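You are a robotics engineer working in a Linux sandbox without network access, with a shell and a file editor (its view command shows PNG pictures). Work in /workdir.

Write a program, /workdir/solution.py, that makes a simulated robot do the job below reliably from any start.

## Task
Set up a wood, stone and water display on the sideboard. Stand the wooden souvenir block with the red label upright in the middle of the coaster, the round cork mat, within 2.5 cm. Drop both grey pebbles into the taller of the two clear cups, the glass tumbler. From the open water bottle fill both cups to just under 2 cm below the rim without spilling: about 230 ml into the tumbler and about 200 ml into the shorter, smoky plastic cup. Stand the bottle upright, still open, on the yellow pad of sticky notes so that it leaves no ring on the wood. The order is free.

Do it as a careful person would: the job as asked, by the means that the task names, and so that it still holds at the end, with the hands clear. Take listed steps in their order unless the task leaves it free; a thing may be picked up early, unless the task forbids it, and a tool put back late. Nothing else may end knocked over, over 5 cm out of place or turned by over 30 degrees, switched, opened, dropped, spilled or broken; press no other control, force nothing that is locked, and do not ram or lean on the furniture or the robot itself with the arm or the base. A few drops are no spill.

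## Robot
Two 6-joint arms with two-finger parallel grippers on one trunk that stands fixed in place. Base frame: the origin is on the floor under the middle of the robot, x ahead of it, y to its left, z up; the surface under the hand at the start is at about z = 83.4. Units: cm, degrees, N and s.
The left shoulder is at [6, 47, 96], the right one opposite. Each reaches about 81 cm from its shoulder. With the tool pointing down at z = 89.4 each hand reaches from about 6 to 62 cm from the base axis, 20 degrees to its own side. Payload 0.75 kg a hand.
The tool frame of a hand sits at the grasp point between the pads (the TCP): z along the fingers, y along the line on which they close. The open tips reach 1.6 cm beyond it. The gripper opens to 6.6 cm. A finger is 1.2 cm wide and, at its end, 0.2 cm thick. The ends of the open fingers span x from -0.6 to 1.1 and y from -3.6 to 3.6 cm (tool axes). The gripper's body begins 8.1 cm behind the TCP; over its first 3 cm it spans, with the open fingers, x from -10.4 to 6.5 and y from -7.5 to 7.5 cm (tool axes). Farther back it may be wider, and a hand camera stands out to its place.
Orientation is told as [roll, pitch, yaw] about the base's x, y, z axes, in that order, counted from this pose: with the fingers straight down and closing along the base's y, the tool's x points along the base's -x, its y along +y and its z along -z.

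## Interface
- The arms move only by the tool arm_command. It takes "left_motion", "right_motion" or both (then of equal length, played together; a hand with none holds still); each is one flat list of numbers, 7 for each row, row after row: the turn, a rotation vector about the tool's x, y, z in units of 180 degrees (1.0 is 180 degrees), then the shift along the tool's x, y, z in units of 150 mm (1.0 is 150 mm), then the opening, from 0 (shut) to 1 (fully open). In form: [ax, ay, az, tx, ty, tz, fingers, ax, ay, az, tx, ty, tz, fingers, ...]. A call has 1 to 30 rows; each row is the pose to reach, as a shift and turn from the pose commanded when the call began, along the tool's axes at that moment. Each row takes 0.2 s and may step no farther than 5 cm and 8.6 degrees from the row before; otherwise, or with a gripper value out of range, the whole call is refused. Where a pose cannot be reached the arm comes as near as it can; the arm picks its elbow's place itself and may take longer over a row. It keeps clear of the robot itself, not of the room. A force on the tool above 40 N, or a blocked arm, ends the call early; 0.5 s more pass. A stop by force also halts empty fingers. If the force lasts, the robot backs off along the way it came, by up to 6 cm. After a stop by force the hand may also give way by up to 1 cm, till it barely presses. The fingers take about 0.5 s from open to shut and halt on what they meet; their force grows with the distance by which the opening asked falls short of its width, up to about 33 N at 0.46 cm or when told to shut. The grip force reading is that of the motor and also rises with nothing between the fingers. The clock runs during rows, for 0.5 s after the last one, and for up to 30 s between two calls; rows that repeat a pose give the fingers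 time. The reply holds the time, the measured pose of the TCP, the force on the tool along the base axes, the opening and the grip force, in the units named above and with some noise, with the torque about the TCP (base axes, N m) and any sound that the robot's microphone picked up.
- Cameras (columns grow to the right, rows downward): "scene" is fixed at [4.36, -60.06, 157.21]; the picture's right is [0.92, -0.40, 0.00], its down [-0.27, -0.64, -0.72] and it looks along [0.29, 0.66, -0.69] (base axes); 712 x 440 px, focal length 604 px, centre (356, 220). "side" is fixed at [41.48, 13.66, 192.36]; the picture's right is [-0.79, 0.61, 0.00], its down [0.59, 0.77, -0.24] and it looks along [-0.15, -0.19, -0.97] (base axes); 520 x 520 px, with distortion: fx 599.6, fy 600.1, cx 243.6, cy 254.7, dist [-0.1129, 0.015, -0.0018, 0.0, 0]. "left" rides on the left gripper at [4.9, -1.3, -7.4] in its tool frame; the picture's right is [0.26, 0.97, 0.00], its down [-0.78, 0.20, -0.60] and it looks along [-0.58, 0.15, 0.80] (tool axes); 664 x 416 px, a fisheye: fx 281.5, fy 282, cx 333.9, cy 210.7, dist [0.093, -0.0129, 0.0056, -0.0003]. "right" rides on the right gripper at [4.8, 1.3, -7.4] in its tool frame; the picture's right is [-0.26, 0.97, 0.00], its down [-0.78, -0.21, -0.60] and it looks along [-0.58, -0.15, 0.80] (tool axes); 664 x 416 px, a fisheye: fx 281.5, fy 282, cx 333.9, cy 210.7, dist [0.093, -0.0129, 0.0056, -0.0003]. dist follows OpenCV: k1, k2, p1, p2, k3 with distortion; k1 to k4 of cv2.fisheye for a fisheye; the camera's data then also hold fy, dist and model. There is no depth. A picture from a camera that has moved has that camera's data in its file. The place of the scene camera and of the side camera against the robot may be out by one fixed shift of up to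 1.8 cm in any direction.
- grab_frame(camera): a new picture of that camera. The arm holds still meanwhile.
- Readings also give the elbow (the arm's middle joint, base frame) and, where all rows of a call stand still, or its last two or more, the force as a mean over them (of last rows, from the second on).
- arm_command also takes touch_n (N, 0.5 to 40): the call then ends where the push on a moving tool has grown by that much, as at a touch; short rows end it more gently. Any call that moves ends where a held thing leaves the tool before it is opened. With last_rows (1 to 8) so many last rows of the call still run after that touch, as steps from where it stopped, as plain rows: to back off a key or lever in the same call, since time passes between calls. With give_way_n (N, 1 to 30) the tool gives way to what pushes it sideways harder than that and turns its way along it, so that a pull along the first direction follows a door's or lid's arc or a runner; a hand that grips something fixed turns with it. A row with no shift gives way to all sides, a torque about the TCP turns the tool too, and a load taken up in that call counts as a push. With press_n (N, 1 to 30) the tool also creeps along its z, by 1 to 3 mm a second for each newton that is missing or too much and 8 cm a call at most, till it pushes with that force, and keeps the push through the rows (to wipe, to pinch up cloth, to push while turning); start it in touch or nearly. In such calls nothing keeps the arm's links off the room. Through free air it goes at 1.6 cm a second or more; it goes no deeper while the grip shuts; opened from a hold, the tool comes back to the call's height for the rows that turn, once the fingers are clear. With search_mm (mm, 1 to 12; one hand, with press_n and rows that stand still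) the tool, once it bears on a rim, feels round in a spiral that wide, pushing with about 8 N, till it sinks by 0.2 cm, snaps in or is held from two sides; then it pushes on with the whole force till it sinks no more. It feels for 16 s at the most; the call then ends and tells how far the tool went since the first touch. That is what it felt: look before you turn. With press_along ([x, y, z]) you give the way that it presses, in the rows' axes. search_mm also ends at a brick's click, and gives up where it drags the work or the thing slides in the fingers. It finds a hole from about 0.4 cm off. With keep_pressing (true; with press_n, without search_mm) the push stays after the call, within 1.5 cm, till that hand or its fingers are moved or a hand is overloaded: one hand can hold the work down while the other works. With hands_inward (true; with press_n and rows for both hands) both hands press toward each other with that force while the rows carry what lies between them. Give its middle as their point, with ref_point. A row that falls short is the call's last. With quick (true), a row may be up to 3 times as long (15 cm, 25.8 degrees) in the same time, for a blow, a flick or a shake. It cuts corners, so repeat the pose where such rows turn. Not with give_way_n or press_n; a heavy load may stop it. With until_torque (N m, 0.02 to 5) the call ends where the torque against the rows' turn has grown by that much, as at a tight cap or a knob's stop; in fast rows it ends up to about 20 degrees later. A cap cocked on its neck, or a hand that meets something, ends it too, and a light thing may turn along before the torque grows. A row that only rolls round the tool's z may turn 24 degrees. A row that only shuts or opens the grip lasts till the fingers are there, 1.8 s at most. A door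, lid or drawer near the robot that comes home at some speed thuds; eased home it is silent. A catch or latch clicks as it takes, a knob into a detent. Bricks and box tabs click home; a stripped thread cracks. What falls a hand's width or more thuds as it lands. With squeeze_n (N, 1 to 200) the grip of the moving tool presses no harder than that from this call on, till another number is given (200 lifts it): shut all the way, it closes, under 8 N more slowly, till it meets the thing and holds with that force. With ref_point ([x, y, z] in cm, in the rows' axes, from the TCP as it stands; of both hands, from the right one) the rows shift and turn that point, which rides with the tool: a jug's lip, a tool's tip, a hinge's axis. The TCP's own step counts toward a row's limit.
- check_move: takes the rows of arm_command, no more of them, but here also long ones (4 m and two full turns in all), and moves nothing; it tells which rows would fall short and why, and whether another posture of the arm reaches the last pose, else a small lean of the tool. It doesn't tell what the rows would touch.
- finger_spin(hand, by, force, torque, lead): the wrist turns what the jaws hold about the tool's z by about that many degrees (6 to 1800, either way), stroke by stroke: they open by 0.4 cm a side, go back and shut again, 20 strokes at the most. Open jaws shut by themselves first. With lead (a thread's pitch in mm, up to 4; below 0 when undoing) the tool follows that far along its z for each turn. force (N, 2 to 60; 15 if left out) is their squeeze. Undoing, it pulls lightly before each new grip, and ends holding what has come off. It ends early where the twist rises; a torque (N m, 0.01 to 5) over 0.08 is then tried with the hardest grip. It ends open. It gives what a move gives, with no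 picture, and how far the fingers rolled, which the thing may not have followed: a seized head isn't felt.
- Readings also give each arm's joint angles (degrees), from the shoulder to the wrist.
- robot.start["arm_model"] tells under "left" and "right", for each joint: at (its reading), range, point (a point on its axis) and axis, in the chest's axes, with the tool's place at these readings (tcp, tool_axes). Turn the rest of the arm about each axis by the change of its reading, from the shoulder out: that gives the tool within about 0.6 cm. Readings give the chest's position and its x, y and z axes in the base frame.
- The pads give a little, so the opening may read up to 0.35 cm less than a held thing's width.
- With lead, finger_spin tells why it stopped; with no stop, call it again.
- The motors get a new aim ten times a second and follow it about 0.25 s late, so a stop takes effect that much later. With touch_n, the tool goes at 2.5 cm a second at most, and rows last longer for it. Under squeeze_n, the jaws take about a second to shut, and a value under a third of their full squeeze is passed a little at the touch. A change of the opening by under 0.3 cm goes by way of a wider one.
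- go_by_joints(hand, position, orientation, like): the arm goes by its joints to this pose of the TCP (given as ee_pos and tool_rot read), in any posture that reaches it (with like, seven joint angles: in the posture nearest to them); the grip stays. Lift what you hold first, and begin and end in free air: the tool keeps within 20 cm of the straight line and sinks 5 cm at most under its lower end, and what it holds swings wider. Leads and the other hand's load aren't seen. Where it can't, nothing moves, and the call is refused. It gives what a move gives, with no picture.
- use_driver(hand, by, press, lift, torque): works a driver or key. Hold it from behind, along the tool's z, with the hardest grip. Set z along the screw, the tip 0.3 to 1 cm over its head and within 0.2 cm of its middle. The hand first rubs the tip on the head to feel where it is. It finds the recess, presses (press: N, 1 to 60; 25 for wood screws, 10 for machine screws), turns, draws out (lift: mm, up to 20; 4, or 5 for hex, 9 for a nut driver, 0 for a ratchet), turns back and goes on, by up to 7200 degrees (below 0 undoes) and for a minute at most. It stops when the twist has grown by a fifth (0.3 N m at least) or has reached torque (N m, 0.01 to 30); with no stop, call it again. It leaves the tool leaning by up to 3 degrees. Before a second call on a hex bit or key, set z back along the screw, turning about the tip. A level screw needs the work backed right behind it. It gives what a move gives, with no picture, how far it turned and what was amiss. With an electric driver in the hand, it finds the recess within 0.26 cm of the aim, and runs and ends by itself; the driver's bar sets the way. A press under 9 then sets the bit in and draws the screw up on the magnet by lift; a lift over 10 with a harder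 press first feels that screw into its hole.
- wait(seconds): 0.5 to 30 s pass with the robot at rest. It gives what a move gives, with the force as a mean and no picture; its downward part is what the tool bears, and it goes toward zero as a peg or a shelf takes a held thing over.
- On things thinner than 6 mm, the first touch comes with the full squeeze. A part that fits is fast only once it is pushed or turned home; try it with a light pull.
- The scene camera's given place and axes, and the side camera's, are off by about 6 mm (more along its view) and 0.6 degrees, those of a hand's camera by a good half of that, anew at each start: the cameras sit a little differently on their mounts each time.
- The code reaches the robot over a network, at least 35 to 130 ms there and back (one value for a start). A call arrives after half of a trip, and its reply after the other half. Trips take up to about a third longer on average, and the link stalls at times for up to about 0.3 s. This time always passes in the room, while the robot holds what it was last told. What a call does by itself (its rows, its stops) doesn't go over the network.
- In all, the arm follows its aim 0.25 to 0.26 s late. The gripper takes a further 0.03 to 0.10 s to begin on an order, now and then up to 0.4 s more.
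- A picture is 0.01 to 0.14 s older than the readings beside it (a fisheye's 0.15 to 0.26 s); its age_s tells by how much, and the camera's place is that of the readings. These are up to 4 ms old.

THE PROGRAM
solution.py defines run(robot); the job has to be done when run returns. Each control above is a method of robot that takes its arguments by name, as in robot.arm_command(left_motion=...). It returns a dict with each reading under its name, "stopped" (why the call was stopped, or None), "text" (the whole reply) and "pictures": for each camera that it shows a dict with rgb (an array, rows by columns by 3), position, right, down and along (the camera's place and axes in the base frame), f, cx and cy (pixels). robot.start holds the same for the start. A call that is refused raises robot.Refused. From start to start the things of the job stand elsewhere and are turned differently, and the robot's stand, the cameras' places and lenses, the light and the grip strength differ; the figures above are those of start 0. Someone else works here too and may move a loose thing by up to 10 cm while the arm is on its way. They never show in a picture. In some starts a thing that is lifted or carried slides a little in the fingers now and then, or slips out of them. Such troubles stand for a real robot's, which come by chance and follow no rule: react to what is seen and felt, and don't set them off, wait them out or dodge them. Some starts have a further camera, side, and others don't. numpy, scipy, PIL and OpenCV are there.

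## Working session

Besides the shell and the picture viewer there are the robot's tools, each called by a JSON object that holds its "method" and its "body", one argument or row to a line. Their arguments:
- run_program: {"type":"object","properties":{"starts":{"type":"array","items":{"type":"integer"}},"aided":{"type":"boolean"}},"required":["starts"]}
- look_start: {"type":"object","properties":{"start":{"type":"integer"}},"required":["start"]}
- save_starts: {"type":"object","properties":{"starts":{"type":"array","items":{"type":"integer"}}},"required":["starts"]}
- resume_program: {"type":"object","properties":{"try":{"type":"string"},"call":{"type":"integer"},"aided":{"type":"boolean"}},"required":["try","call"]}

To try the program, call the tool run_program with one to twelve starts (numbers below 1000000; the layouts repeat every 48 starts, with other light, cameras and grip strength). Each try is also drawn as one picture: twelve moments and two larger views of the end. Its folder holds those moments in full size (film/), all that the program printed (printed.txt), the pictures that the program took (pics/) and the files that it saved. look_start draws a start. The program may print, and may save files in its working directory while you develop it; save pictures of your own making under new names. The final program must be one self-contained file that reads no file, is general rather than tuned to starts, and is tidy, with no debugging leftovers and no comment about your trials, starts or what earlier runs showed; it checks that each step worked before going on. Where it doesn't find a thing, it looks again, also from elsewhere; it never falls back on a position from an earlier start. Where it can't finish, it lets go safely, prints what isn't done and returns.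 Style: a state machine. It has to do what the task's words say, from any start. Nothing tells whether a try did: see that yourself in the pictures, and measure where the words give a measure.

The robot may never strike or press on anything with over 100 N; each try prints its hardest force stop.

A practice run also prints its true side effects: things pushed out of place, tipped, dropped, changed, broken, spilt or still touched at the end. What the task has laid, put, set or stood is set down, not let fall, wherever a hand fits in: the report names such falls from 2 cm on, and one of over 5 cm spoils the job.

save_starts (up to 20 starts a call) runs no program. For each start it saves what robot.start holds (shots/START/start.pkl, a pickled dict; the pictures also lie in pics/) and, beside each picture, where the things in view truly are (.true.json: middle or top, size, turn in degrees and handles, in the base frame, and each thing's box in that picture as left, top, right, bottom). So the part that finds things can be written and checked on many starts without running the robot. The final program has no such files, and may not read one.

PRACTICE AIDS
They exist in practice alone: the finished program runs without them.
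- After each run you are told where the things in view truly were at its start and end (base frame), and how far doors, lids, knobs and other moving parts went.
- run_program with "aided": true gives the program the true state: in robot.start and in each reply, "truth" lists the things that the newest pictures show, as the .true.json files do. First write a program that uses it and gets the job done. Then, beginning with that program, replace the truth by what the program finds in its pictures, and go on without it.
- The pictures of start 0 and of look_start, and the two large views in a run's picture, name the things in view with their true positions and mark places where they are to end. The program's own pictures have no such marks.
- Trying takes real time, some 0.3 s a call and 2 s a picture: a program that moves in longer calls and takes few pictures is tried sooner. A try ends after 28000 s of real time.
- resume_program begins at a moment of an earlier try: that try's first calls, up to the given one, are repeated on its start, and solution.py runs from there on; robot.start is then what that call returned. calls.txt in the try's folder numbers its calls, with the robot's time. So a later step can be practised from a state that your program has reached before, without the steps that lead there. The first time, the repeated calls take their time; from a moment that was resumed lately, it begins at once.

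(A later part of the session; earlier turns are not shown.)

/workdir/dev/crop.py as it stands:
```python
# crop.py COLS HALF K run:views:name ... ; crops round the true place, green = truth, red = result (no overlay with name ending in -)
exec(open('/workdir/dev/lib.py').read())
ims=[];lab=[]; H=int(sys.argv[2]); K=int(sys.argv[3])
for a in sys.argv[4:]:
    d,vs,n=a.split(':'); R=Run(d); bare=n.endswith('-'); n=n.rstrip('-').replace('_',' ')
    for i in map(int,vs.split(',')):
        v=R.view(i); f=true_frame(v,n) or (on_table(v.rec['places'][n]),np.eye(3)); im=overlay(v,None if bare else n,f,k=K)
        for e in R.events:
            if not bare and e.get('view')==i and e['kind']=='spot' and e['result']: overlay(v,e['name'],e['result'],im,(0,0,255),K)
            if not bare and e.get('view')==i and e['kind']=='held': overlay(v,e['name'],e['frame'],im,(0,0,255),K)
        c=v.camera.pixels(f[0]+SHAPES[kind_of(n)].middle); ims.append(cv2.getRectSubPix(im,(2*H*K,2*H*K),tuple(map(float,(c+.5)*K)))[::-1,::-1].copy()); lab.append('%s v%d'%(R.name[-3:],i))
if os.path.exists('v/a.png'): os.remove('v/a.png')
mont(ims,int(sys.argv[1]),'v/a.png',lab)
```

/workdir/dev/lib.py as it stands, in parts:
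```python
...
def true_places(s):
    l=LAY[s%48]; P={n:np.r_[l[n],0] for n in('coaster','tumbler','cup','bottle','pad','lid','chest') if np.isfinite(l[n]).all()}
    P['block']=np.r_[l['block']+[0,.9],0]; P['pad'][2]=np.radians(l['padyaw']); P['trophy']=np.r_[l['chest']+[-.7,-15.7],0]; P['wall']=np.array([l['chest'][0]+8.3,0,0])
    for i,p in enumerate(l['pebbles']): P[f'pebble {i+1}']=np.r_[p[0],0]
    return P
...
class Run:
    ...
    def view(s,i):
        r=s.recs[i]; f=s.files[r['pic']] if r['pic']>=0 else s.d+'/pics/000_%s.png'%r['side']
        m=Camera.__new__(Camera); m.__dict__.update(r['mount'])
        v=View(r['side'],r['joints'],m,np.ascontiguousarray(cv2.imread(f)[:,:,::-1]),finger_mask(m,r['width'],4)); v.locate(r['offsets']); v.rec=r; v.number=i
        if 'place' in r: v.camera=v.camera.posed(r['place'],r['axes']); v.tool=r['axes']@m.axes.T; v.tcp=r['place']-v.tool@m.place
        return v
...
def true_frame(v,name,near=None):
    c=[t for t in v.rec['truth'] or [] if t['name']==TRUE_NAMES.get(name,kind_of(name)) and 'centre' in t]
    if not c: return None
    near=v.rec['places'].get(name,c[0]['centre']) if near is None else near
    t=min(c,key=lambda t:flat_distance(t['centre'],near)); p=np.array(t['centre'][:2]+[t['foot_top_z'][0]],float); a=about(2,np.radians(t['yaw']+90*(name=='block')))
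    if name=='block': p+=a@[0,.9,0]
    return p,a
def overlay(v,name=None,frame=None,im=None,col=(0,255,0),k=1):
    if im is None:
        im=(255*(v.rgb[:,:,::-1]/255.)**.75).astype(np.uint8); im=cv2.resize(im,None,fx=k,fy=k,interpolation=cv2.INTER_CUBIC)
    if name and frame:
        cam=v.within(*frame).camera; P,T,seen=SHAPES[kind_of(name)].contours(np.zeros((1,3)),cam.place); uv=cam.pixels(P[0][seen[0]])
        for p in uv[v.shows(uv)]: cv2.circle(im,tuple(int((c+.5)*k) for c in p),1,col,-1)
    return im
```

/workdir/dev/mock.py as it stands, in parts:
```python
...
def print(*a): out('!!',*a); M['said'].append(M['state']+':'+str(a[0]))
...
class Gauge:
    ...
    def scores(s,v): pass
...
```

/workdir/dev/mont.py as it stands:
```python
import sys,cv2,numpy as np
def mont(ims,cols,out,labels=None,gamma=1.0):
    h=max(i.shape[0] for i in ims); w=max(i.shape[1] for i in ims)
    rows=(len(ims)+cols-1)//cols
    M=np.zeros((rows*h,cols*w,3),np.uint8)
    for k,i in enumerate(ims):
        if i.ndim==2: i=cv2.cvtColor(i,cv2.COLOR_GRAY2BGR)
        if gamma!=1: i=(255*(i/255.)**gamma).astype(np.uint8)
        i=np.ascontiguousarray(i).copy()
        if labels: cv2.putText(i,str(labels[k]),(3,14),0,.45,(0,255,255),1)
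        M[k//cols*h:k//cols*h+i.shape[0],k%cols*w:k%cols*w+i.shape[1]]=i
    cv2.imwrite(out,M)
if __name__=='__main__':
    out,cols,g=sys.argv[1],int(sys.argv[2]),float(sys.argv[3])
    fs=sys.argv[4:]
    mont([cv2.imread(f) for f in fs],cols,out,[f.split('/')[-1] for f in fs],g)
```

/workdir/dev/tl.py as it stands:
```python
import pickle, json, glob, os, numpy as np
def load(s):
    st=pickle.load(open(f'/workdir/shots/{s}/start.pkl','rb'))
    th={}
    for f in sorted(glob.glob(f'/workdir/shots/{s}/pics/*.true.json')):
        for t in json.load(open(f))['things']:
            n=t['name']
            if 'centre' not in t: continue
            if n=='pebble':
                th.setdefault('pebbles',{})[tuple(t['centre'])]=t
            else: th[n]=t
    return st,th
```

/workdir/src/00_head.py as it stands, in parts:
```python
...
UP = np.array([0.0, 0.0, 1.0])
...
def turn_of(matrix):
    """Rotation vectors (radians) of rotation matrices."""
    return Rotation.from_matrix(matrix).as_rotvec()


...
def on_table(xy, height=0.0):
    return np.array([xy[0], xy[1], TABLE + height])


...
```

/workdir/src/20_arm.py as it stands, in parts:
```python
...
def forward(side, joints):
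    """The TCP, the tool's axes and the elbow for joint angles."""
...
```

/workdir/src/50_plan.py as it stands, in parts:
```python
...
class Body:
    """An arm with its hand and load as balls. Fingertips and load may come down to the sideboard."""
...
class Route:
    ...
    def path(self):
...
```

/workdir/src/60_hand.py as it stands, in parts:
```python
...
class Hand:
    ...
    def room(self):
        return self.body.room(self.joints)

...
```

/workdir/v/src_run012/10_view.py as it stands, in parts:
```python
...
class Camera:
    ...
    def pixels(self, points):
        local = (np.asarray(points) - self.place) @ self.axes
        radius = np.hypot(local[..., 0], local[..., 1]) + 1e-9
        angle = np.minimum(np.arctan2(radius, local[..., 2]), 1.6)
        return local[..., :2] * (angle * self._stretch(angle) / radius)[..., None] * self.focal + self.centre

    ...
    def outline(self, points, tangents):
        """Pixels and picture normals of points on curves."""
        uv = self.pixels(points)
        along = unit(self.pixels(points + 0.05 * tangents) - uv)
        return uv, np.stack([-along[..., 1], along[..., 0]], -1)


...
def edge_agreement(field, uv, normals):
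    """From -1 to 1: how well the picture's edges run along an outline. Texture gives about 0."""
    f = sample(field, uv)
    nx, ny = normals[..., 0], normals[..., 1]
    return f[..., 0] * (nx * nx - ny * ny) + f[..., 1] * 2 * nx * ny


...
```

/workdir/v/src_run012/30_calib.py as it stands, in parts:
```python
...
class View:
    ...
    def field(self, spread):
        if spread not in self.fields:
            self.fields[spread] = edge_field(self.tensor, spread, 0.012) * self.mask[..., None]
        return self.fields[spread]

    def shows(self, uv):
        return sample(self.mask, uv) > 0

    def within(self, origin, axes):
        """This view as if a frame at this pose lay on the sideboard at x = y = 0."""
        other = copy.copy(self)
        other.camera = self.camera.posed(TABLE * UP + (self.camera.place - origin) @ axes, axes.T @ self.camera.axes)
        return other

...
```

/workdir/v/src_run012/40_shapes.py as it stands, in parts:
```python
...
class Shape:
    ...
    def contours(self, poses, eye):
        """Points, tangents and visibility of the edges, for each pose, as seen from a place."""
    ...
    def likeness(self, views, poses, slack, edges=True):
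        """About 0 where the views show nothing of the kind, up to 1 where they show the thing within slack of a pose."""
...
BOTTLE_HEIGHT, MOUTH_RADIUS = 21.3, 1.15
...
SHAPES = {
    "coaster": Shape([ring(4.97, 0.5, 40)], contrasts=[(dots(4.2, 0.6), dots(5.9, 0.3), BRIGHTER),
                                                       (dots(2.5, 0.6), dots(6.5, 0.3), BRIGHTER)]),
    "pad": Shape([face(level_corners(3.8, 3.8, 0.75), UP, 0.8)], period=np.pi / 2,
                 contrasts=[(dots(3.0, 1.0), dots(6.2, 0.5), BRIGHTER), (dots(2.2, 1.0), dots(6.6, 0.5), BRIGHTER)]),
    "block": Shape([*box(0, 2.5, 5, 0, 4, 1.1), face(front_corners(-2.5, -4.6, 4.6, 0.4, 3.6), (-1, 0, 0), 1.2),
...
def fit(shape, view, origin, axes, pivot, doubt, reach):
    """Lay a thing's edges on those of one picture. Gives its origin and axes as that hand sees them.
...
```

View /workdir/v/a.png

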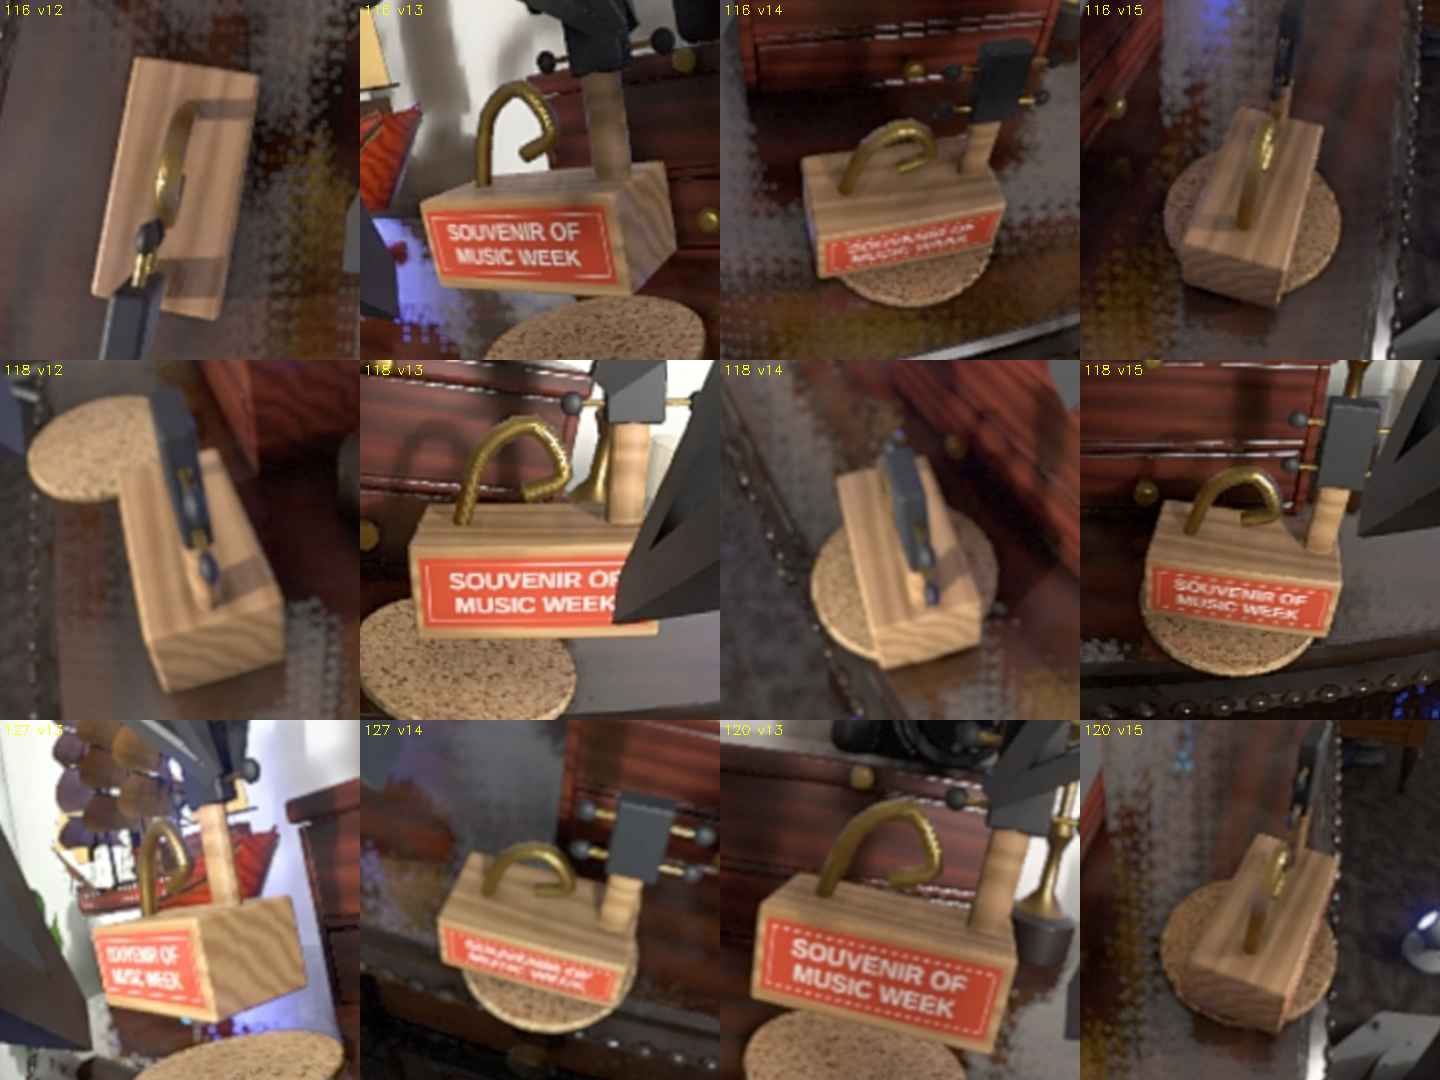

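```bash
cd /workdir; cat > dev/t41.py <<'E'
exec(open('/workdir/dev/lib.py').read())
# fit the block's dimensions from hand-picked clear views
ims=[]
for d,i in (('116',13),('116',15),('118',12),('118',15),('120',13),('127',13),('124',15),('116',12)):
    R=Run('013_start'+d); v=R.view(i); o,a=true_frame(v,'block'); S=SHAPES['block']
    G=[(o+[x,y,z],a) for x in (-.6,0,.6) for y in (-.6,0,.6) for z in (-.5,.5)]
    F=[fit(S,v,*g,o,(0.04,0.5,0.3,0.05),0.5) for g in G]
    def sc(f):
        w=v.within(*f); p,t,seen=S.contours(np.zeros((1,3)),w.camera.place); uv,n=w.camera.outline(p,t); m=seen&w.shows(uv); return edge_agreement(w.field(1.2),uv,n)[m].mean()
    s=[sc(f) for f in F]; f=F[int(np.argmax(s))]; print(d,i,round(max(s),2),f[0]-o,np.degrees(turn_of(f[1]@a.T)),S.likeness([v.within(*f)],np.zeros((1,3)),.1))
    K=2;H=90; im=overlay(v,'block',f,k=K); c=v.camera.pixels(f[0]+S.middle); ims.append(cv2.getRectSubPix(im,(2*H*K,2*H*K),tuple(map(float,(c+.5)*K)))[::-1,::-1].copy())
os.remove('v/a.png'); mont(ims,4,'v/a.png',['']*8)
E
python dev/t41.py
```

```text
116 13 0.64 [0.43 0.52 0.42] [ 0.87  0.53 -0.74] [0.48]
116 15 0.73 [ 0.04 -0.52  0.  ] [ 1.33  0.82 -0.76] [0.69]
118 12 0.67 [0.38 0.93 0.47] [ 1.12 -0.21  0.13] [0.58]
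118 15 0.7 [ 0.89  0.36 -0.2 ] [-0.3  -2.    1.24] [0.6]
120 13 0.68 [ 0.56 -0.02  0.06] [ 0.42  1.1  -3.27] [0.49]
127 13 0.58 [ 0.49  0.83 -0.33] [-1.23 -3.06  0.94] [0.49]
124 15 0.7 [-0.75 -0.64  0.06] [0.91 0.75 0.36] [0.52]
116 12 0.73 [-0.16 -0.24  0.01] [ 1.07 -0.13 -0.47] [0.63]
```

View /workdir/v/a.png

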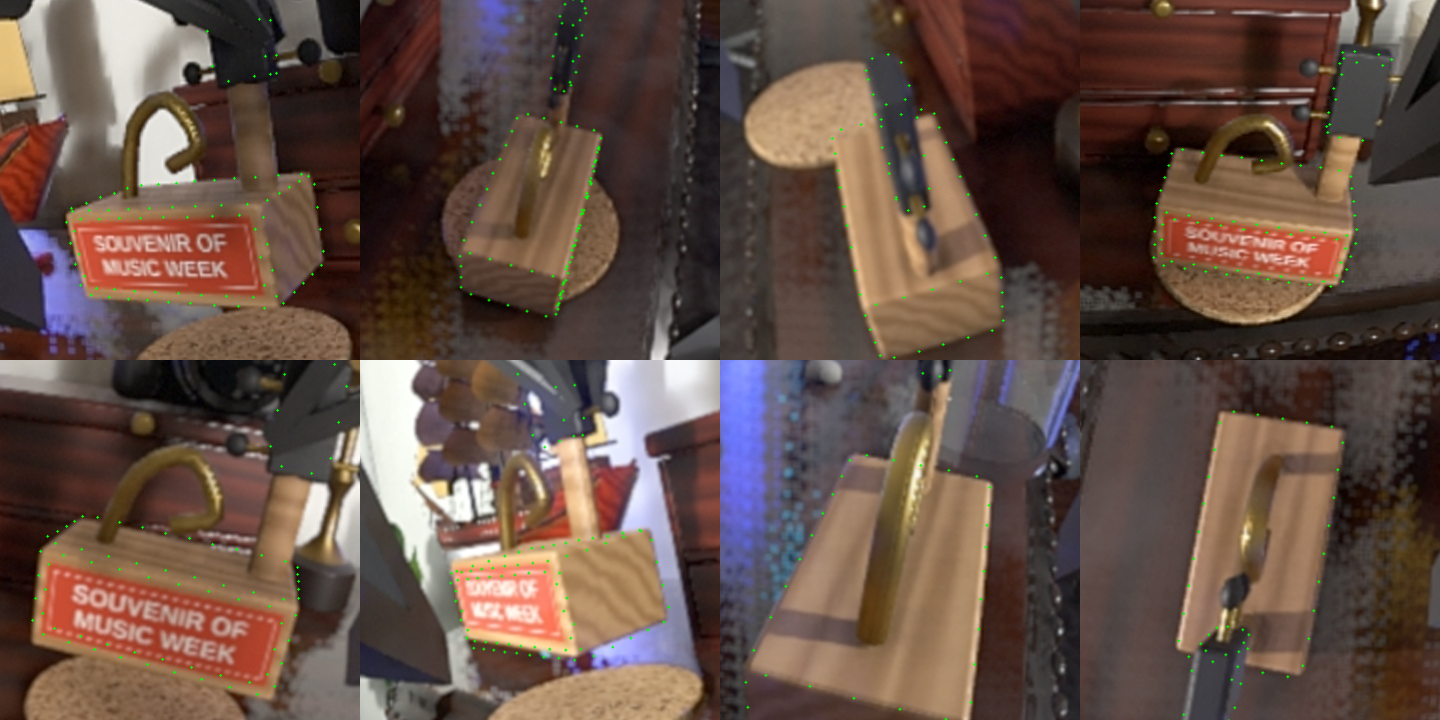

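```bash
cd /workdir; sed -n '/pick_bottle/,$p' runs/013_start117/dev.txt | grep -v choice | head -48 | cut -c1-175
```

```text
134 212.3 == pick_bottle tumbler
138 219.9    spot bottle v22 right range 23 scores [0.58 0.58 0.18] err [-0.13 -0.83 -0.13] yaw -0 tilt 0.3
142 224.4    spot bottle v23 right range 17 scores [0.56 0.56 0.14] err [ 0.05 -0.99 -0.07] yaw -0 tilt 0.3
148 233.7    grasp right err [ 0.1  -0.13  0.06] 0.4deg F [-1. -2.  7.] w 5.85
151 237.9 == aim_bottle tumbler
153 238.7    held v24 [0.58 0.4  0.47 0.35] change [ 0.12 -0.11  0.17] [0.3 0.7 0. ] tilt 1.0 w 5.85 true tilt 0 centre err [ 0.31 -1.02  0.01]
156 245.7    spot tumbler v25 left range 26 scores [0.54 0.57 0.26] err [ 0.12 -0.58 -0.62] yaw 0 tilt 0.3
162 256.7    held v26 [0.56 0.48 0.43 0.38] change [-0.07  0.07 -0.02] [ 0.2  0.1 -0. ] tilt 44.8 w 5.85 true tilt 45 centre err [ 0.4  -0.72 -0.05]
164 257.7    spot tumbler v27 left range 26 scores [0.38 0.6  0.35] err [ 0.15 -0.07 -0.47] yaw 0 tilt 0.3
164 257.7 == pour tumbler
178 268.6    level v28 tilt 74.3 74 peak 2.05 (0.43) est 2.08+-0.17 bias 0.2 ease 24 content 455 prior 1.97 
182 271.2    level v29 tilt 77.9 78 peak 3.05 (0.36) est 2.94+-0.24 bias 0.5 ease 24 content 424 prior 2.85 
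186 273.8    level v30 tilt 80.0 80 peak 3.95 (0.31) est 3.80+-0.30 bias 0.7 ease 24 content 393 prior 3.73 
190 276.5    level v31 tilt 82.0 82 peak 4.45 (0.37) est 4.52+-0.23 bias 0.4 ease 25 content 365 prior 4.67 
194 279.1    level v32 tilt 83.8 83 peak 4.65 (0.37) est 5.36+-0.29 bias 0.3 ease 25 content 334 prior 5.34 
197 280.9    level v33 tilt 84.7 84 peak 6.00 (0.28) est 5.94+-0.31 bias 0.3 ease 25 content 311 prior 5.93 
200 282.8    level v34 tilt 85.5 85 peak 6.55 (0.33) est 6.53+-0.24 bias 0.4 ease 25 content 286 prior 6.49 
203 284.6    level v35 tilt 85.8 85 peak 1.05 (0.27) est 6.93+-0.21 bias 0.3 ease 25 content 269 prior 6.96 
207 288.4 == check_level tumbler
209 290.0    level v36 tilt 72.7 72 peak 6.90 (0.40) est 7.01+-0.19 bias -0.1 ease 25 content 257 prior 7.35 calm
209 290.0 == pour tumbler
214 295.6 == check_level tumbler
216 297.2    level v37 tilt 72.6 72 peak 7.20 (0.37) est 7.28+-0.15 bias -0.2 ease 25 content 246 prior 7.32 calm
217 300.0 == aim_bottle cup
219 300.8    held v38 [0.57 0.47 0.37 0.29] change [ 0.18 -0.05  0.  ] [-0.1 -0.5 -0. ] tilt 46.2 w 5.88 true tilt 46 centre err [ 0.48 -0.7  -0.13]
222 306.0    spot cup v39 left range 42 scores [0.36 0.39 0.37] err [-0.44 -0.23  0.29] yaw -0 tilt 0.3
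226 314.3    held v40 [0.54 0.52 0.32 0.27] change [ 0.1  -0.09  0.  ] [-0.4 -0.3 -0. ] tilt 45.3 w 5.88 true tilt 45 centre err [ 0.65 -0.93 -0.02]
228 315.3    spot cup v41 left range 41 scores [0.41 0.42 0.27] err [-0.36 -0.24  0.17] yaw 0 tilt 0.2
228 315.3 == pour cup
233 322.4    level v42 tilt 88.4 88 peak 2.15 (0.45) est 0.93+-0.52 bias 0.6 ease 26 content 224 prior 0.76 
237 325.0    level v43 tilt 89.2 89 peak 2.40 (0.54) est 2.42+-0.46 bias 1.3 ease 27 content 181 prior 1.86 
241 327.6    level v44 tilt 91.8 91 peak 1.85 (0.46) est 2.15+-0.56 bias -0.4 ease 24 content 180 prior 3.40 
245 330.3    level v45 tilt 92.9 92 peak 4.35 (0.48) est 4.06+-0.84 bias 0.5 ease 27 content 123 prior 3.11 
248 332.1    level v46 tilt 93.3 93 peak 4.75 (0.51) est 4.80+-0.59 bias 1.1 ease 29 content 88 prior 4.57 
251 334.0    level v47 tilt 93.6 93 peak 5.25 (0.46) est 5.21+-0.47 bias 1.2 ease 29 content 70 prior 5.22 
255 338.0 == check_level cup
257 339.6    level v48 tilt 82.9 82 peak 4.50 (0.42) est 4.64+-0.23 bias 1.3 ease 31 content 48 prior 5.68 calm
257 339.6 == pour cup
261 343.0    level v49 tilt 95.3 95 peak 5.05 (0.65) est 4.86+-0.15 bias 1.2 ease 31 content 45 prior 4.74 
264 344.8    level v50 tilt 96.1 95 peak 5.30 (0.63) est 5.22+-0.15 bias 1.2 ease 31 content 35 prior 5.14 
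267 346.7    level v51 tilt 96.5 96 peak 4.95 (0.47) est 5.32+-0.17 bias 1.3 ease 31 content 24 prior 5.43 
271 350.5 == check_level cup
273 352.1    level v52 tilt 86.2 86 peak 1.25 (0.46) est 5.00+-0.44 bias 1.8 ease 33 content 9 prior 5.61 calm
273 352.1 == pour cup
277 355.7    level v53 tilt 99.7 99 peak 1.40 (0.52) est 4.96+-0.41 bias 1.8 ease 33 content 7 prior 5.05 
280 357.6    level v54 tilt 101.1 101 peak 1.15 (0.45) est 4.97+-0.63 bias 1.9 ease 35 content 2 prior 5.09 
283 359.4    level v55 tilt 101.9 101 peak 3.65 (0.36) est 4.71+-0.85 bias 2.3 ease 35 content 1 prior 4.99 
286 361.2    level v56 tilt 102.4 102 peak 4.45 (0.39) est 4.65+-0.44 bias 2.6 ease 36 content 0 prior 4.71 
```

```bash
cd /workdir; sed -n '/pick_bottle/,$p' runs/013_start121/dev.txt | grep -v "look for" | head -44 | cut -c1-175
```

```text
142 290.9 == pick_bottle tumbler
142 290.9    choice grasp the bottle cost 2.7 -0.09 q [  30.   -4.  154. -132.   47.  157.]
146 301.0    spot bottle v25 right range 22 scores [0.54 0.56 0.12] err [ 0.42 -0.16 -0.  ] yaw -0 tilt 0.6
150 306.5    spot bottle v26 right range 17 scores [0.47 0.49 0.17] err [ 0.27 -0.11 -0.02] yaw -0 tilt 0.1
156 316.2    grasp right err [ 0.03  0.01 -0.02] 0.3deg F [ 1. -2.  5.] w 5.68
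159 320.9 == aim_bottle tumbler
161 321.9    held v27 [0.46 0.51 0.43 0.34] change [ 0.54 -0.74 -0.5 ] [-2.5 -5.1 -0. ] tilt 5.2 w 5.68 true tilt 1 centre err [-0.06 -0.36 -0.59]
161 321.9    choice pour into the tumbler cost 1.9 [ 97.5 -78.    2.5] q [ 57.   2. 128. -88.  50.  75.]
161 321.9    choice watch the tumbler cost 0.5 [-97.5  52.   22. ] q [ 48.  36.  57.  31.  64. -58.]
164 330.0    spot tumbler v28 left range 26 scores [0.58 0.63 0.2 ] err [0.61 0.43 0.09] yaw -0 tilt 0.6
168 337.8    held v29 [0.48 0.43 0.32 0.21] change [-0.02 -0.1   0.05] [-0.7 -0.2 -0. ] tilt 45.8 w 5.70 true tilt 44 centre err [ 0.14 -0.12 -0.34]
168 337.8    choice watch the tumbler cost 0.5 [-97.5  52.   22. ] q [ 48.  36.  57.  31.  64. -58.]
170 339.8    spot tumbler v30 left range 25 scores [0.64 0.64 0.21] err [0.63 0.47 0.12] yaw -0 tilt 0.5
170 339.8 == pour tumbler
184 353.4    level v31 tilt 73.7 72 peak 2.05 (0.34) est 1.95+-0.20 bias -0.3 ease 23 content 458 prior 1.95 
188 357.3    level v32 tilt 78.6 76 peak 2.90 (0.31) est 2.84+-0.30 bias -0.7 ease 22 content 427 prior 2.88 
192 360.8    level v33 tilt 81.4 79 peak 2.25 (0.29) est 3.77+-0.44 bias -0.8 ease 22 content 394 prior 3.76 
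196 364.5    level v34 tilt 84.2 82 peak 4.85 (0.37) est 4.86+-0.27 bias -0.6 ease 22 content 350 prior 4.90 
200 368.1    level v35 tilt 85.9 84 peak 5.05 (0.33) est 5.83+-0.27 bias -0.7 ease 22 content 311 prior 5.91 
203 370.6    level v36 tilt 87.3 85 peak 6.55 (0.32) est 6.52+-0.17 bias -0.7 ease 22 content 283 prior 6.52 
207 375.6 == check_level tumbler
209 377.9    level v37 tilt 74.3 72 peak 6.85 (0.43) est 7.02+-0.14 bias -1.3 ease 23 content 255 prior 7.40 calm
209 377.9 == pour tumbler
213 382.1    level v38 tilt 87.9 86 peak 6.90 (0.45) est 7.02+-0.13 bias -1.5 ease 24 content 253 prior 7.11 
216 385.7 == check_level tumbler
218 387.5    level v39 tilt 74.9 73 peak 7.20 (0.44) est 7.22+-0.11 bias -1.7 ease 25 content 242 prior 7.34 calm
219 390.9 == aim_bottle cup
221 391.8    held v40 [0.48 0.43 0.28 0.2 ] change [ 0.1   0.05 -0.02] [ 0.4 -0.4 -0. ] tilt 45.3 w 5.68 true tilt 44 centre err [ 0.16 -0.2  -0.36]
221 391.8    choice pour into the cup cost 4.6 [ 90. -65.   4.] q [ 42.  19.  95. -62.  39.  35.]
221 391.8    choice watch the cup cost 2.0 [-45.  52.  35.] q [56. 13. 83. -9. 47. 14.]
224 397.3    spot cup v41 left range 36 scores [0.46 0.46 0.42] err [0.02 0.77 0.2 ] yaw 0 tilt 0.1
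228 403.7    held v42 [0.45 0.4  0.25 0.26] change [ 0.04  0.03 -0.  ] [ 0.  -0.5 -0. ] tilt 44.5 w 5.68 true tilt 44 centre err [ 0.26 -0.15 -0.3 ]
228 403.7    choice watch the cup cost 2.0 [-45.  52.  35.] q [56. 13. 83. -9. 47. 14.]
230 405.1    spot cup v43 left range 36 scores [0.5  0.51 0.22] err [-0.09  0.87  0.27] yaw 0 tilt 0.2
230 405.1 == pour cup
235 413.1    level v44 tilt 89.4 89 peak 1.15 (0.50) est 0.90+-0.35 bias -0.3 ease 26 content 227 prior 0.67 
239 416.3    level v45 tilt 90.5 90 peak 2.60 (0.49) est 2.55+-0.49 bias 0.5 ease 27 content 174 prior 2.12 
243 420.0    level v46 tilt 92.2 92 peak 3.30 (0.55) est 3.45+-0.30 bias 0.1 ease 29 content 135 prior 3.74 
247 423.6    level v47 tilt 94.2 94 peak 4.45 (0.52) est 4.43+-0.21 bias 0.0 ease 29 content 97 prior 4.48 
250 426.1    level v48 tilt 95.1 94 peak 4.65 (0.46) est 4.92+-0.19 bias -0.2 ease 29 content 75 prior 5.06 
253 428.6    level v49 tilt 95.6 95 peak 5.20 (0.48) est 5.28+-0.15 bias -0.3 ease 30 content 59 prior 5.35 
257 433.6 == check_level cup
259 435.4    level v50 tilt 84.2 84 peak 5.55 (0.64) est 5.57+-0.13 bias -0.4 ease 31 content 43 prior 5.69 calm
260 439.3 == place_bottle bottle
```

```bash
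cd /workdir; python dev/crop.py 6 40 3 013_start117:41,42,43,44,46,47,48,50,52,56,70,120:cup- ; cp v/a.png v/b.png; python dev/crop.py 6 60 2 013_start121:30,31,32,34,36,37:tumbler- 013_start121:43,44,45,47,49,50:cup-
```

```text
(no output)
```

View /workdir/v/b.png

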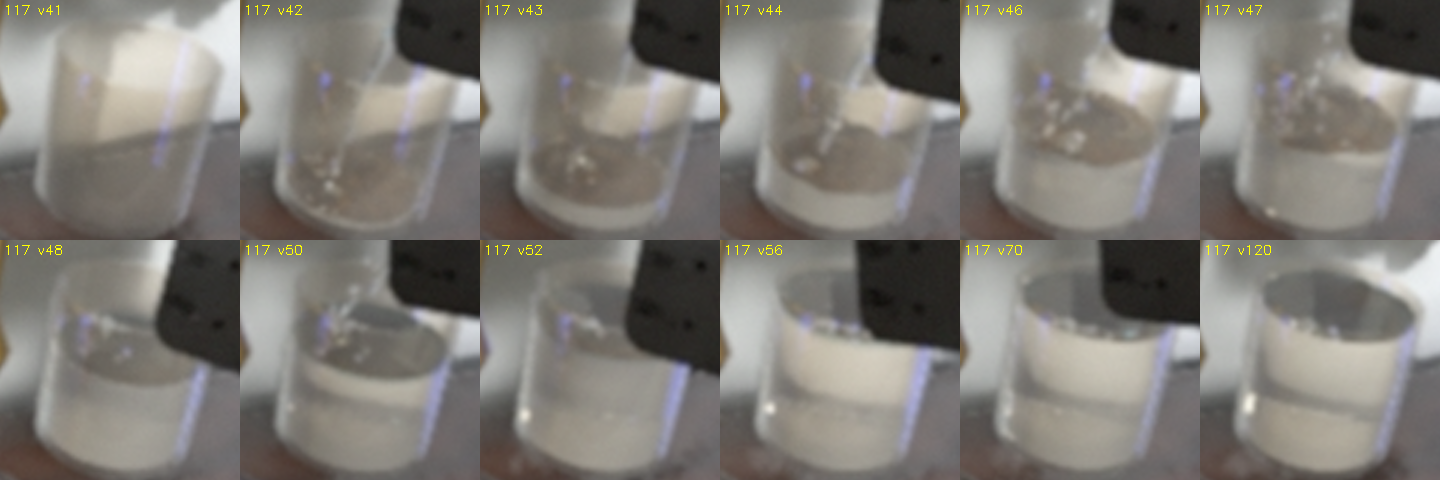

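View /workdir/v/a.png

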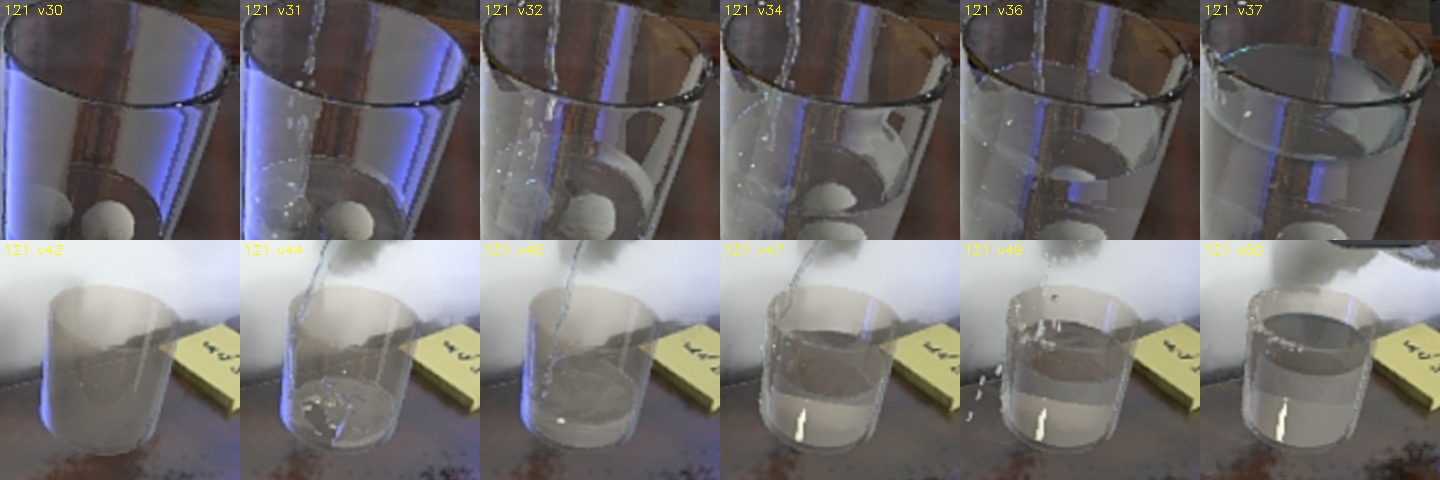

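```bash
cd /workdir; python - <<'E'
exec(open('dev/lib.py').read())
ims=[];lab=[]
for d in ('116','117','118','120','121','127'):
    R=Run('013_start'+d)
    for e in R.events:
        if e['kind']=='gauge':
            v=R.view(e['view']-1); n=e['name']; ims.append(cv2.resize(overlay(v,n,(on_table(true_places(R.start)[n]),np.eye(3))),None,fx=.6,fy=.6,interpolation=cv2.INTER_AREA)); lab.append('%s %s v%d'%(d,n,v.number))
os.remove('v/a.png'); mont(ims,4,'v/a.png',lab)
E
grep -h "choice pour" runs/013*/dev.txt | cut -c14-110
```

```text
choice pour into the tumbler cost 1.6 [ 97.5 -78.    1.2] q [ 52.   9. 124. -97.  48.  78.]
choice pour into the cup cost 1.2 [ 75.  -78.    1.2] q [ 43.  45.  62. -71.  63.  47.]
choice pour into the tumbler cost 1.5 [ 67.5 -78.    1.2] q [ 84.  18. 112. -59.  92.  87.]
choice pour into the cup cost 1.2 [ 67.5 -78.    1.2] q [ 56.  43.  67. -71.  78.  58.]
choice pour into the cup cost 1.2 [ 67.5 -78.    1.2] q [ 57.  43.  66. -70.  79.  59.]
choice pour into the cup cost 1.2 [ 67.5 -78.    1.2] q [ 56.  43.  67. -71.  77.  59.]
choice pour into the tumbler cost 1.3 [ 75.  -78.    1.2] q [ 80.   2. 134. -63.  81.  87.]
choice pour into the cup cost 2.1 [ 90.  -78.    2.5] q [ 49.  16. 109. -85.  51.  67.]
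choice pour into the tumbler cost 1.3 [135.  -78.    1.2] q [ 49.  -1. 140.  20. -28. -63.]
choice pour into the cup cost 2.2 [ 75.  -78.    1.2] q [  52.   31.   90.  102.  -65. -114.]
choice pour into the tumbler cost 1.3 [ 75.  -78.    1.2] q [ 66.   8. 127. -74.  73.  83.]
choice pour into the cup cost 1.8 [ 82.5 -78.    2.5] q [ 45.  32.  84. -79.  54.  58.]
choice pour into the tumbler cost 1.9 [ 97.5 -78.    2.5] q [ 57.   2. 128. -88.  50.  75.]
choice pour into the cup cost 4.6 [ 90. -65.   4.] q [ 42.  19.  95. -62.  39.  35.]
choice pour into the tumbler cost 1.4 [ 82.5 -78.    1.2] q [ 80.  -4. 149.  98. -75. -83.]
choice pour into the cup cost 1.2 [ 90.  -78.    1.2] q [ 38.  12. 125.  60. -43. -84.]
choice pour into the tumbler cost 1.5 [ 82.5 -78.    1.2] q [ 70.   5. 137. -89.  69.  94.]
choice pour into the cup cost 0.8 [ 82.5 -90.    1.2] q [  38.   22.  116. -112.   60.   95.]
choice pour into the tumbler cost 1.3 [ 82.5 -78.    1.2] q [ 77.  12. 127.  96. -74. -89.]
choice pour into the cup cost 1.2 [ 90.  -78.    1.2] q [  45.   28.   98.   75.  -44. -100.]
```

View /workdir/v/a.png

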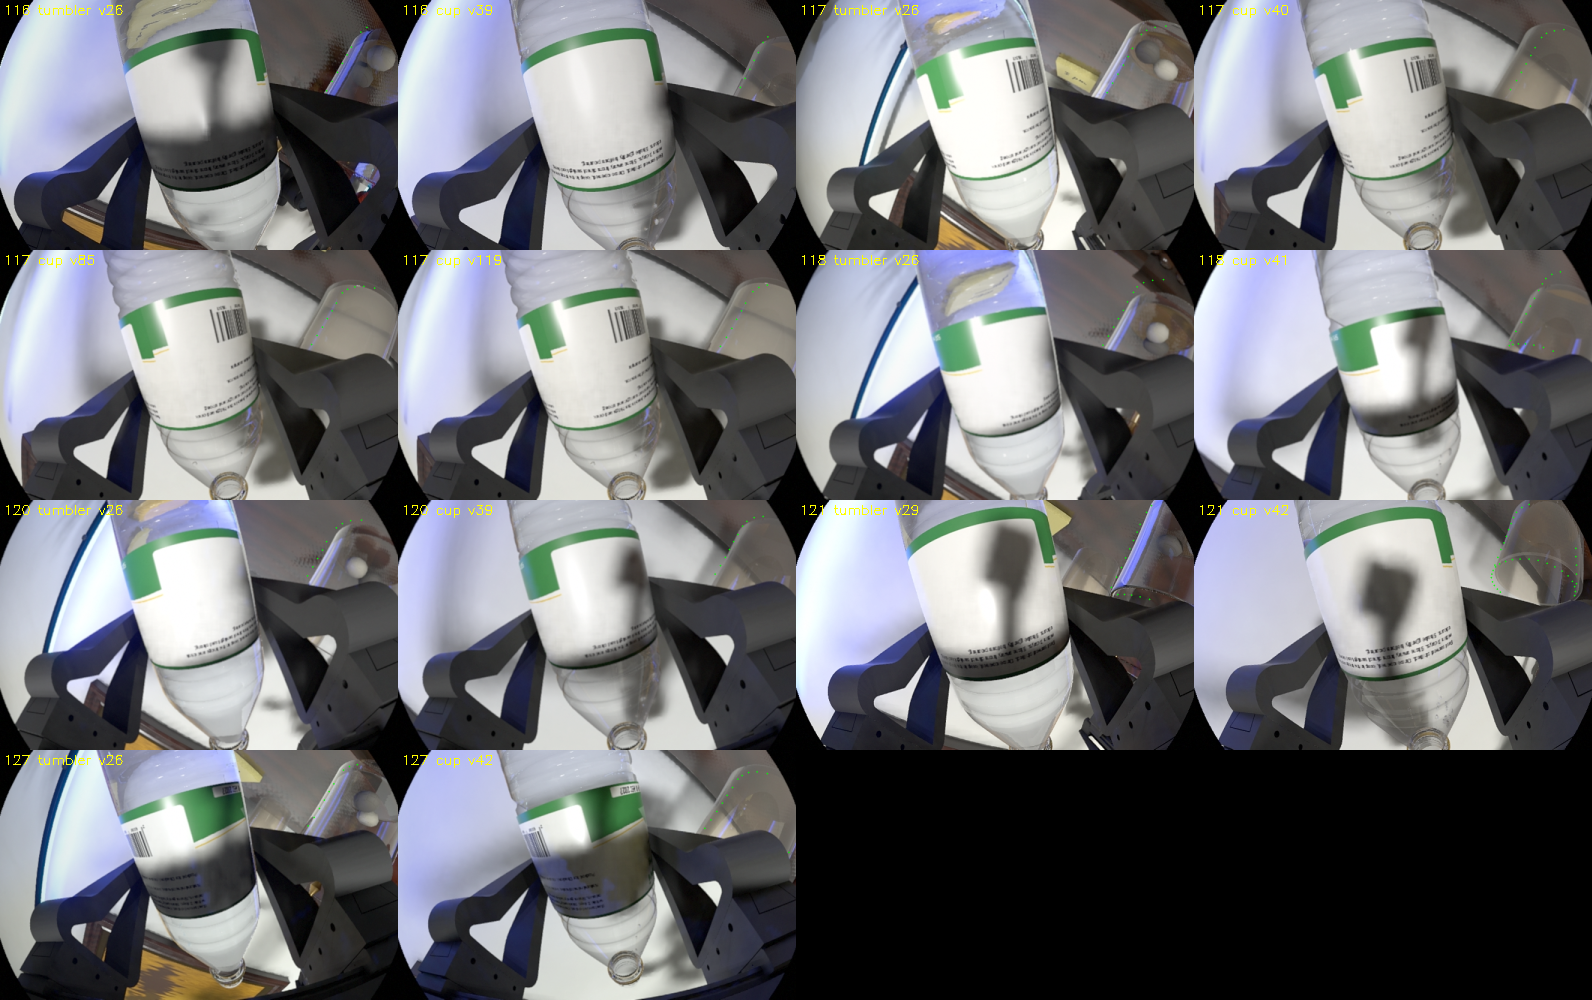

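```bash
cd /workdir; cat > dev/t42.py <<'E'
exec(open('/workdir/dev/lib.py').read())
ims=[];lab=[]
for d in sorted(glob.glob('runs/'+sys.argv[1])):
    if not os.path.exists(d+'/log.pkl'): continue
    R=Run(d.split('/')[1]); T=true_places(R.start); done=set()
    for e in R.events:
        if e['kind']=='gauge' and e['name'] not in done:
            n=e['name']; done.add(n); v=R.view(e['view']); _,grip,q=v.rec['loads']['right']; tcp,tool,_=forward('right',q); o,a=tcp+tool@grip[0],tool@grip[1]
            tb=[t for t in v.rec['truth'] if t['name']=='water bottle']; tc=true_frame(v,n)
            berr=o+10.65*a[:,2]-tb[0]['centre'] if tb and 'centre' in tb[0] else np.full(3,np.nan)
            first=[r for r in R.recs if r['state']=='pick_block'][0]['places'][n]; mine=[r for r in R.recs if r['state']=='pick_bottle'][0]['places'][n]
            t=tc[0] if tc else on_table(T[n])
            print(R.name[-3:],n[:3],'bottle err',berr,'| miss by watcher',(e['origin']-t-berr)[:2],'survey',first[:2]-t[:2]-berr[:2],'right',mine[:2]-t[:2]-berr[:2])
            K=2;H=75; im=overlay(v,'bottle',(o,a),k=K,col=(0,0,255)); overlay(v,n,(e['origin'],e['axes']),im,k=K); c=v.camera.pixels(o+BOTTLE_HEIGHT*a[:,2]-3*UP)
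            ims.append(cv2.getRectSubPix(im,(2*H*K,2*H*K),tuple(map(float,(c+.5)*K)))[::-1,::-1].copy()); lab.append('%s %s'%(R.name[-3:],n))
os.remove('v/a.png'); mont(ims[:10],5,'v/a.png',lab[:10])
E
python dev/t42.py '013*'
```

```text
116 tum bottle err [0.08 0.07 0.63] | miss by watcher [-0.26 -0.28] survey [-0.08 -0.02] right [-0.06 -0.05]
116 cup bottle err [ 0.06 -0.01  0.65] | miss by watcher [ 0.09 -0.39] survey [ 0.44 -0.24] right [ 0.44 -0.24]
117 tum bottle err [ 0.4  -0.72 -0.05] | miss by watcher [-0.25  0.65] survey [-0.35  0.42] right [-0.19  0.29]
117 cup bottle err [ 0.55 -1.03 -0.02] | miss by watcher [-0.91  0.79] survey [-0.55  0.53] right [-0.55  0.53]
118 tum bottle err [0.32 0.34 0.32] | miss by watcher [ 0.09 -0.12] survey [ 0.18 -0.24] right [-0.05  0.31]
118 cup bottle err [0.61 0.34 0.67] | miss by watcher [0.39 0.12] survey [0.14 0.26] right [0.14 0.26]
119 tum bottle err [-0.37  0.26  0.02] | miss by watcher [-0.12 -0.42] survey [-0.03 -0.21] right [ 0.12 -0.16]
119 cup bottle err [-0.24  0.26  0.11] | miss by watcher [-0.75 -0.12] survey [ 0.04 -0.26] right [ 0.04 -0.26]
120 tum bottle err [-0.52  0.43  0.13] | miss by watcher [-0.19 -0.54] survey [-0.28 -0.23] right [ 0.04 -0.05]
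120 cup bottle err [-0.39  0.16  0.38] | miss by watcher [-0.56 -0.14] survey [ 0.04 -0.21] right [ 0.04 -0.21]
121 tum bottle err [ 0.14 -0.12 -0.34] | miss by watcher [0.49 0.59] survey [0.01 0.22] right [ 0.04 -0.05]
121 cup bottle err [ 0.16 -0.15 -0.3 ] | miss by watcher [-0.25  1.02] survey [-0.06  0.3 ] right [-0.06  0.3 ]
122 tum bottle err [ 0.21 -0.08 -0.01] | miss by watcher [0.17 0.65] survey [0.14 0.58] right [0.24 0.58]
122 cup bottle err [0.27 0.38 0.23] | miss by watcher [0.02 0.68] survey [0.28 0.57] right [0.28 0.57]
124 tum bottle err [-0.43 -0.04  0.1 ] | miss by watcher [-0.3  -0.39] survey [ 0.08 -0.16] right [-0.19  0.64]
124 cup bottle err [-0.24  0.    0.35] | miss by watcher [-0.69 -0.27] survey [0.24 0.1 ] right [0.24 0.1 ]
127 tum bottle err [-0.37 -0.32  0.13] | miss by watcher [-0.53 -0.21] survey [-0.13  0.02] right [-0.01 -0.13]
127 cup bottle err [-0.31 -0.52  0.2 ] | miss by watcher [ 0.07 -0.24] survey [0.01 0.32] right [0.01 0.32]
```

View /workdir/v/a.png

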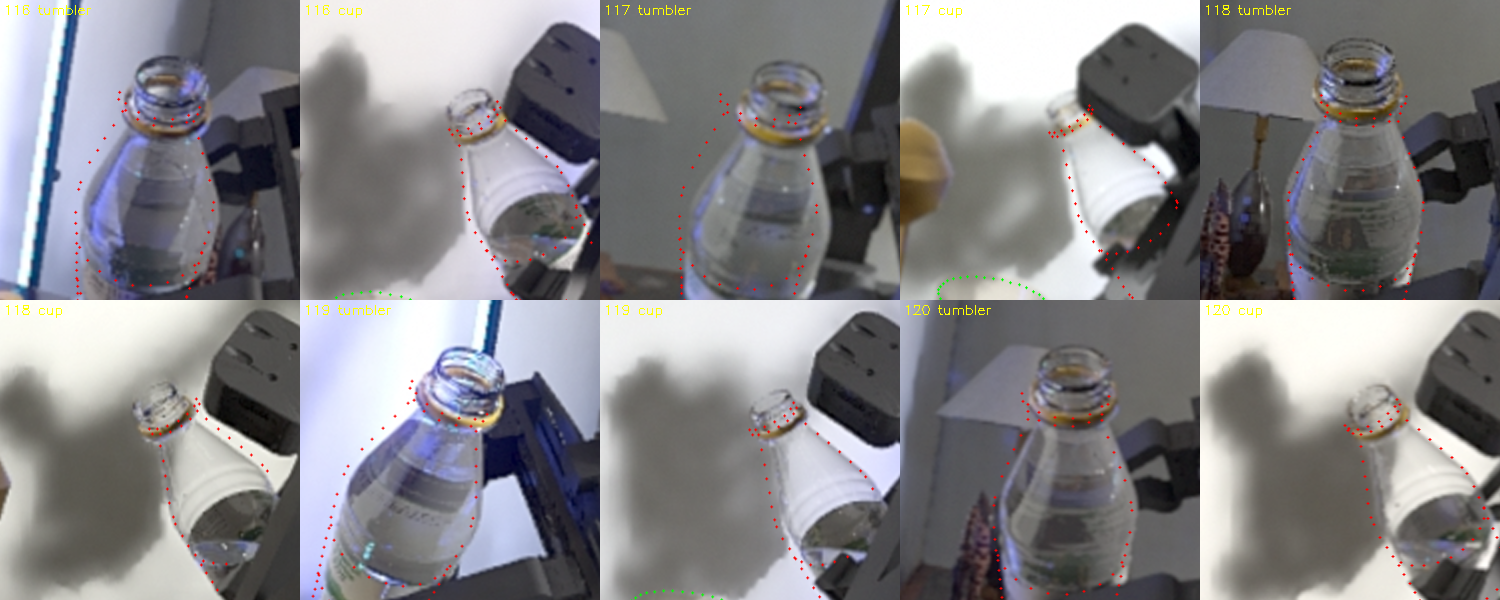

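```bash
cd /workdir
cat > dev/t43.py <<'E'
exec(open('/workdir/dev/lib.py').read())
# score strips of every pour: x = picture, y = level
def pours(pat):
    for d in sorted(glob.glob('runs/'+pat)):
        if not os.path.exists(d+'/log.pkl'): continue
        R=Run(d.split('/')[1]); done=set()
        for k,e in enumerate(R.events):
            if e['kind']=='gauge' and e['name'] not in done:
                done.add(e['name']); later=[]
                for f in R.events[k+1:]:
                    if f['kind']=='gauge': break
                    if f['kind']=='weigh': later.append(f['view'])
                yield R,e,later[:14]
def room_of(v):
    _,grip,q=v.rec['loads']['right']; return Body('right',6.0).room(q)
def strip(levels,S,marks=None):
    top=9.0; H=180; im=np.zeros((H,14*14,3),np.uint8); y=top-(np.arange(H)+.5)*top/H
    for i,s in enumerate(S):
        c=np.interp(y,levels,s,left=0,right=0); im[:,14*i:14*i+13]=cv2.applyColorMap(np.clip(c/.7*255,0,255).astype(np.uint8)[:,None],cv2.COLORMAP_INFERNO)
        j=int((top-levels[np.argmax(s)])/top*H); im[j,14*i+4:14*i+9]=(0,255,0)
    return im
if __name__=='__main__':
    ims=[];lab=[]
    for R,e,vs in pours(sys.argv[1]):
        v=R.view(e['view']); G=Gauge(e['name'],v,e['origin'],e['axes']); S=[]
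        for i in vs:
            w=R.view(i); S.append(G.scores(w,room_of(w)) if G.scores.__code__.co_argcount>2 else G.scores(w))
        ims.append(strip(G.levels,S)); lab.append('%s %s %.0f'%(R.name[-3:],e['name'][:3],np.linalg.norm(v.camera.place-e['origin'])))
    os.remove('v/a.png'); mont(ims,6,'v/a.png',lab)
E
python dev/t43.py '013*'
```

```text
(no output)
```

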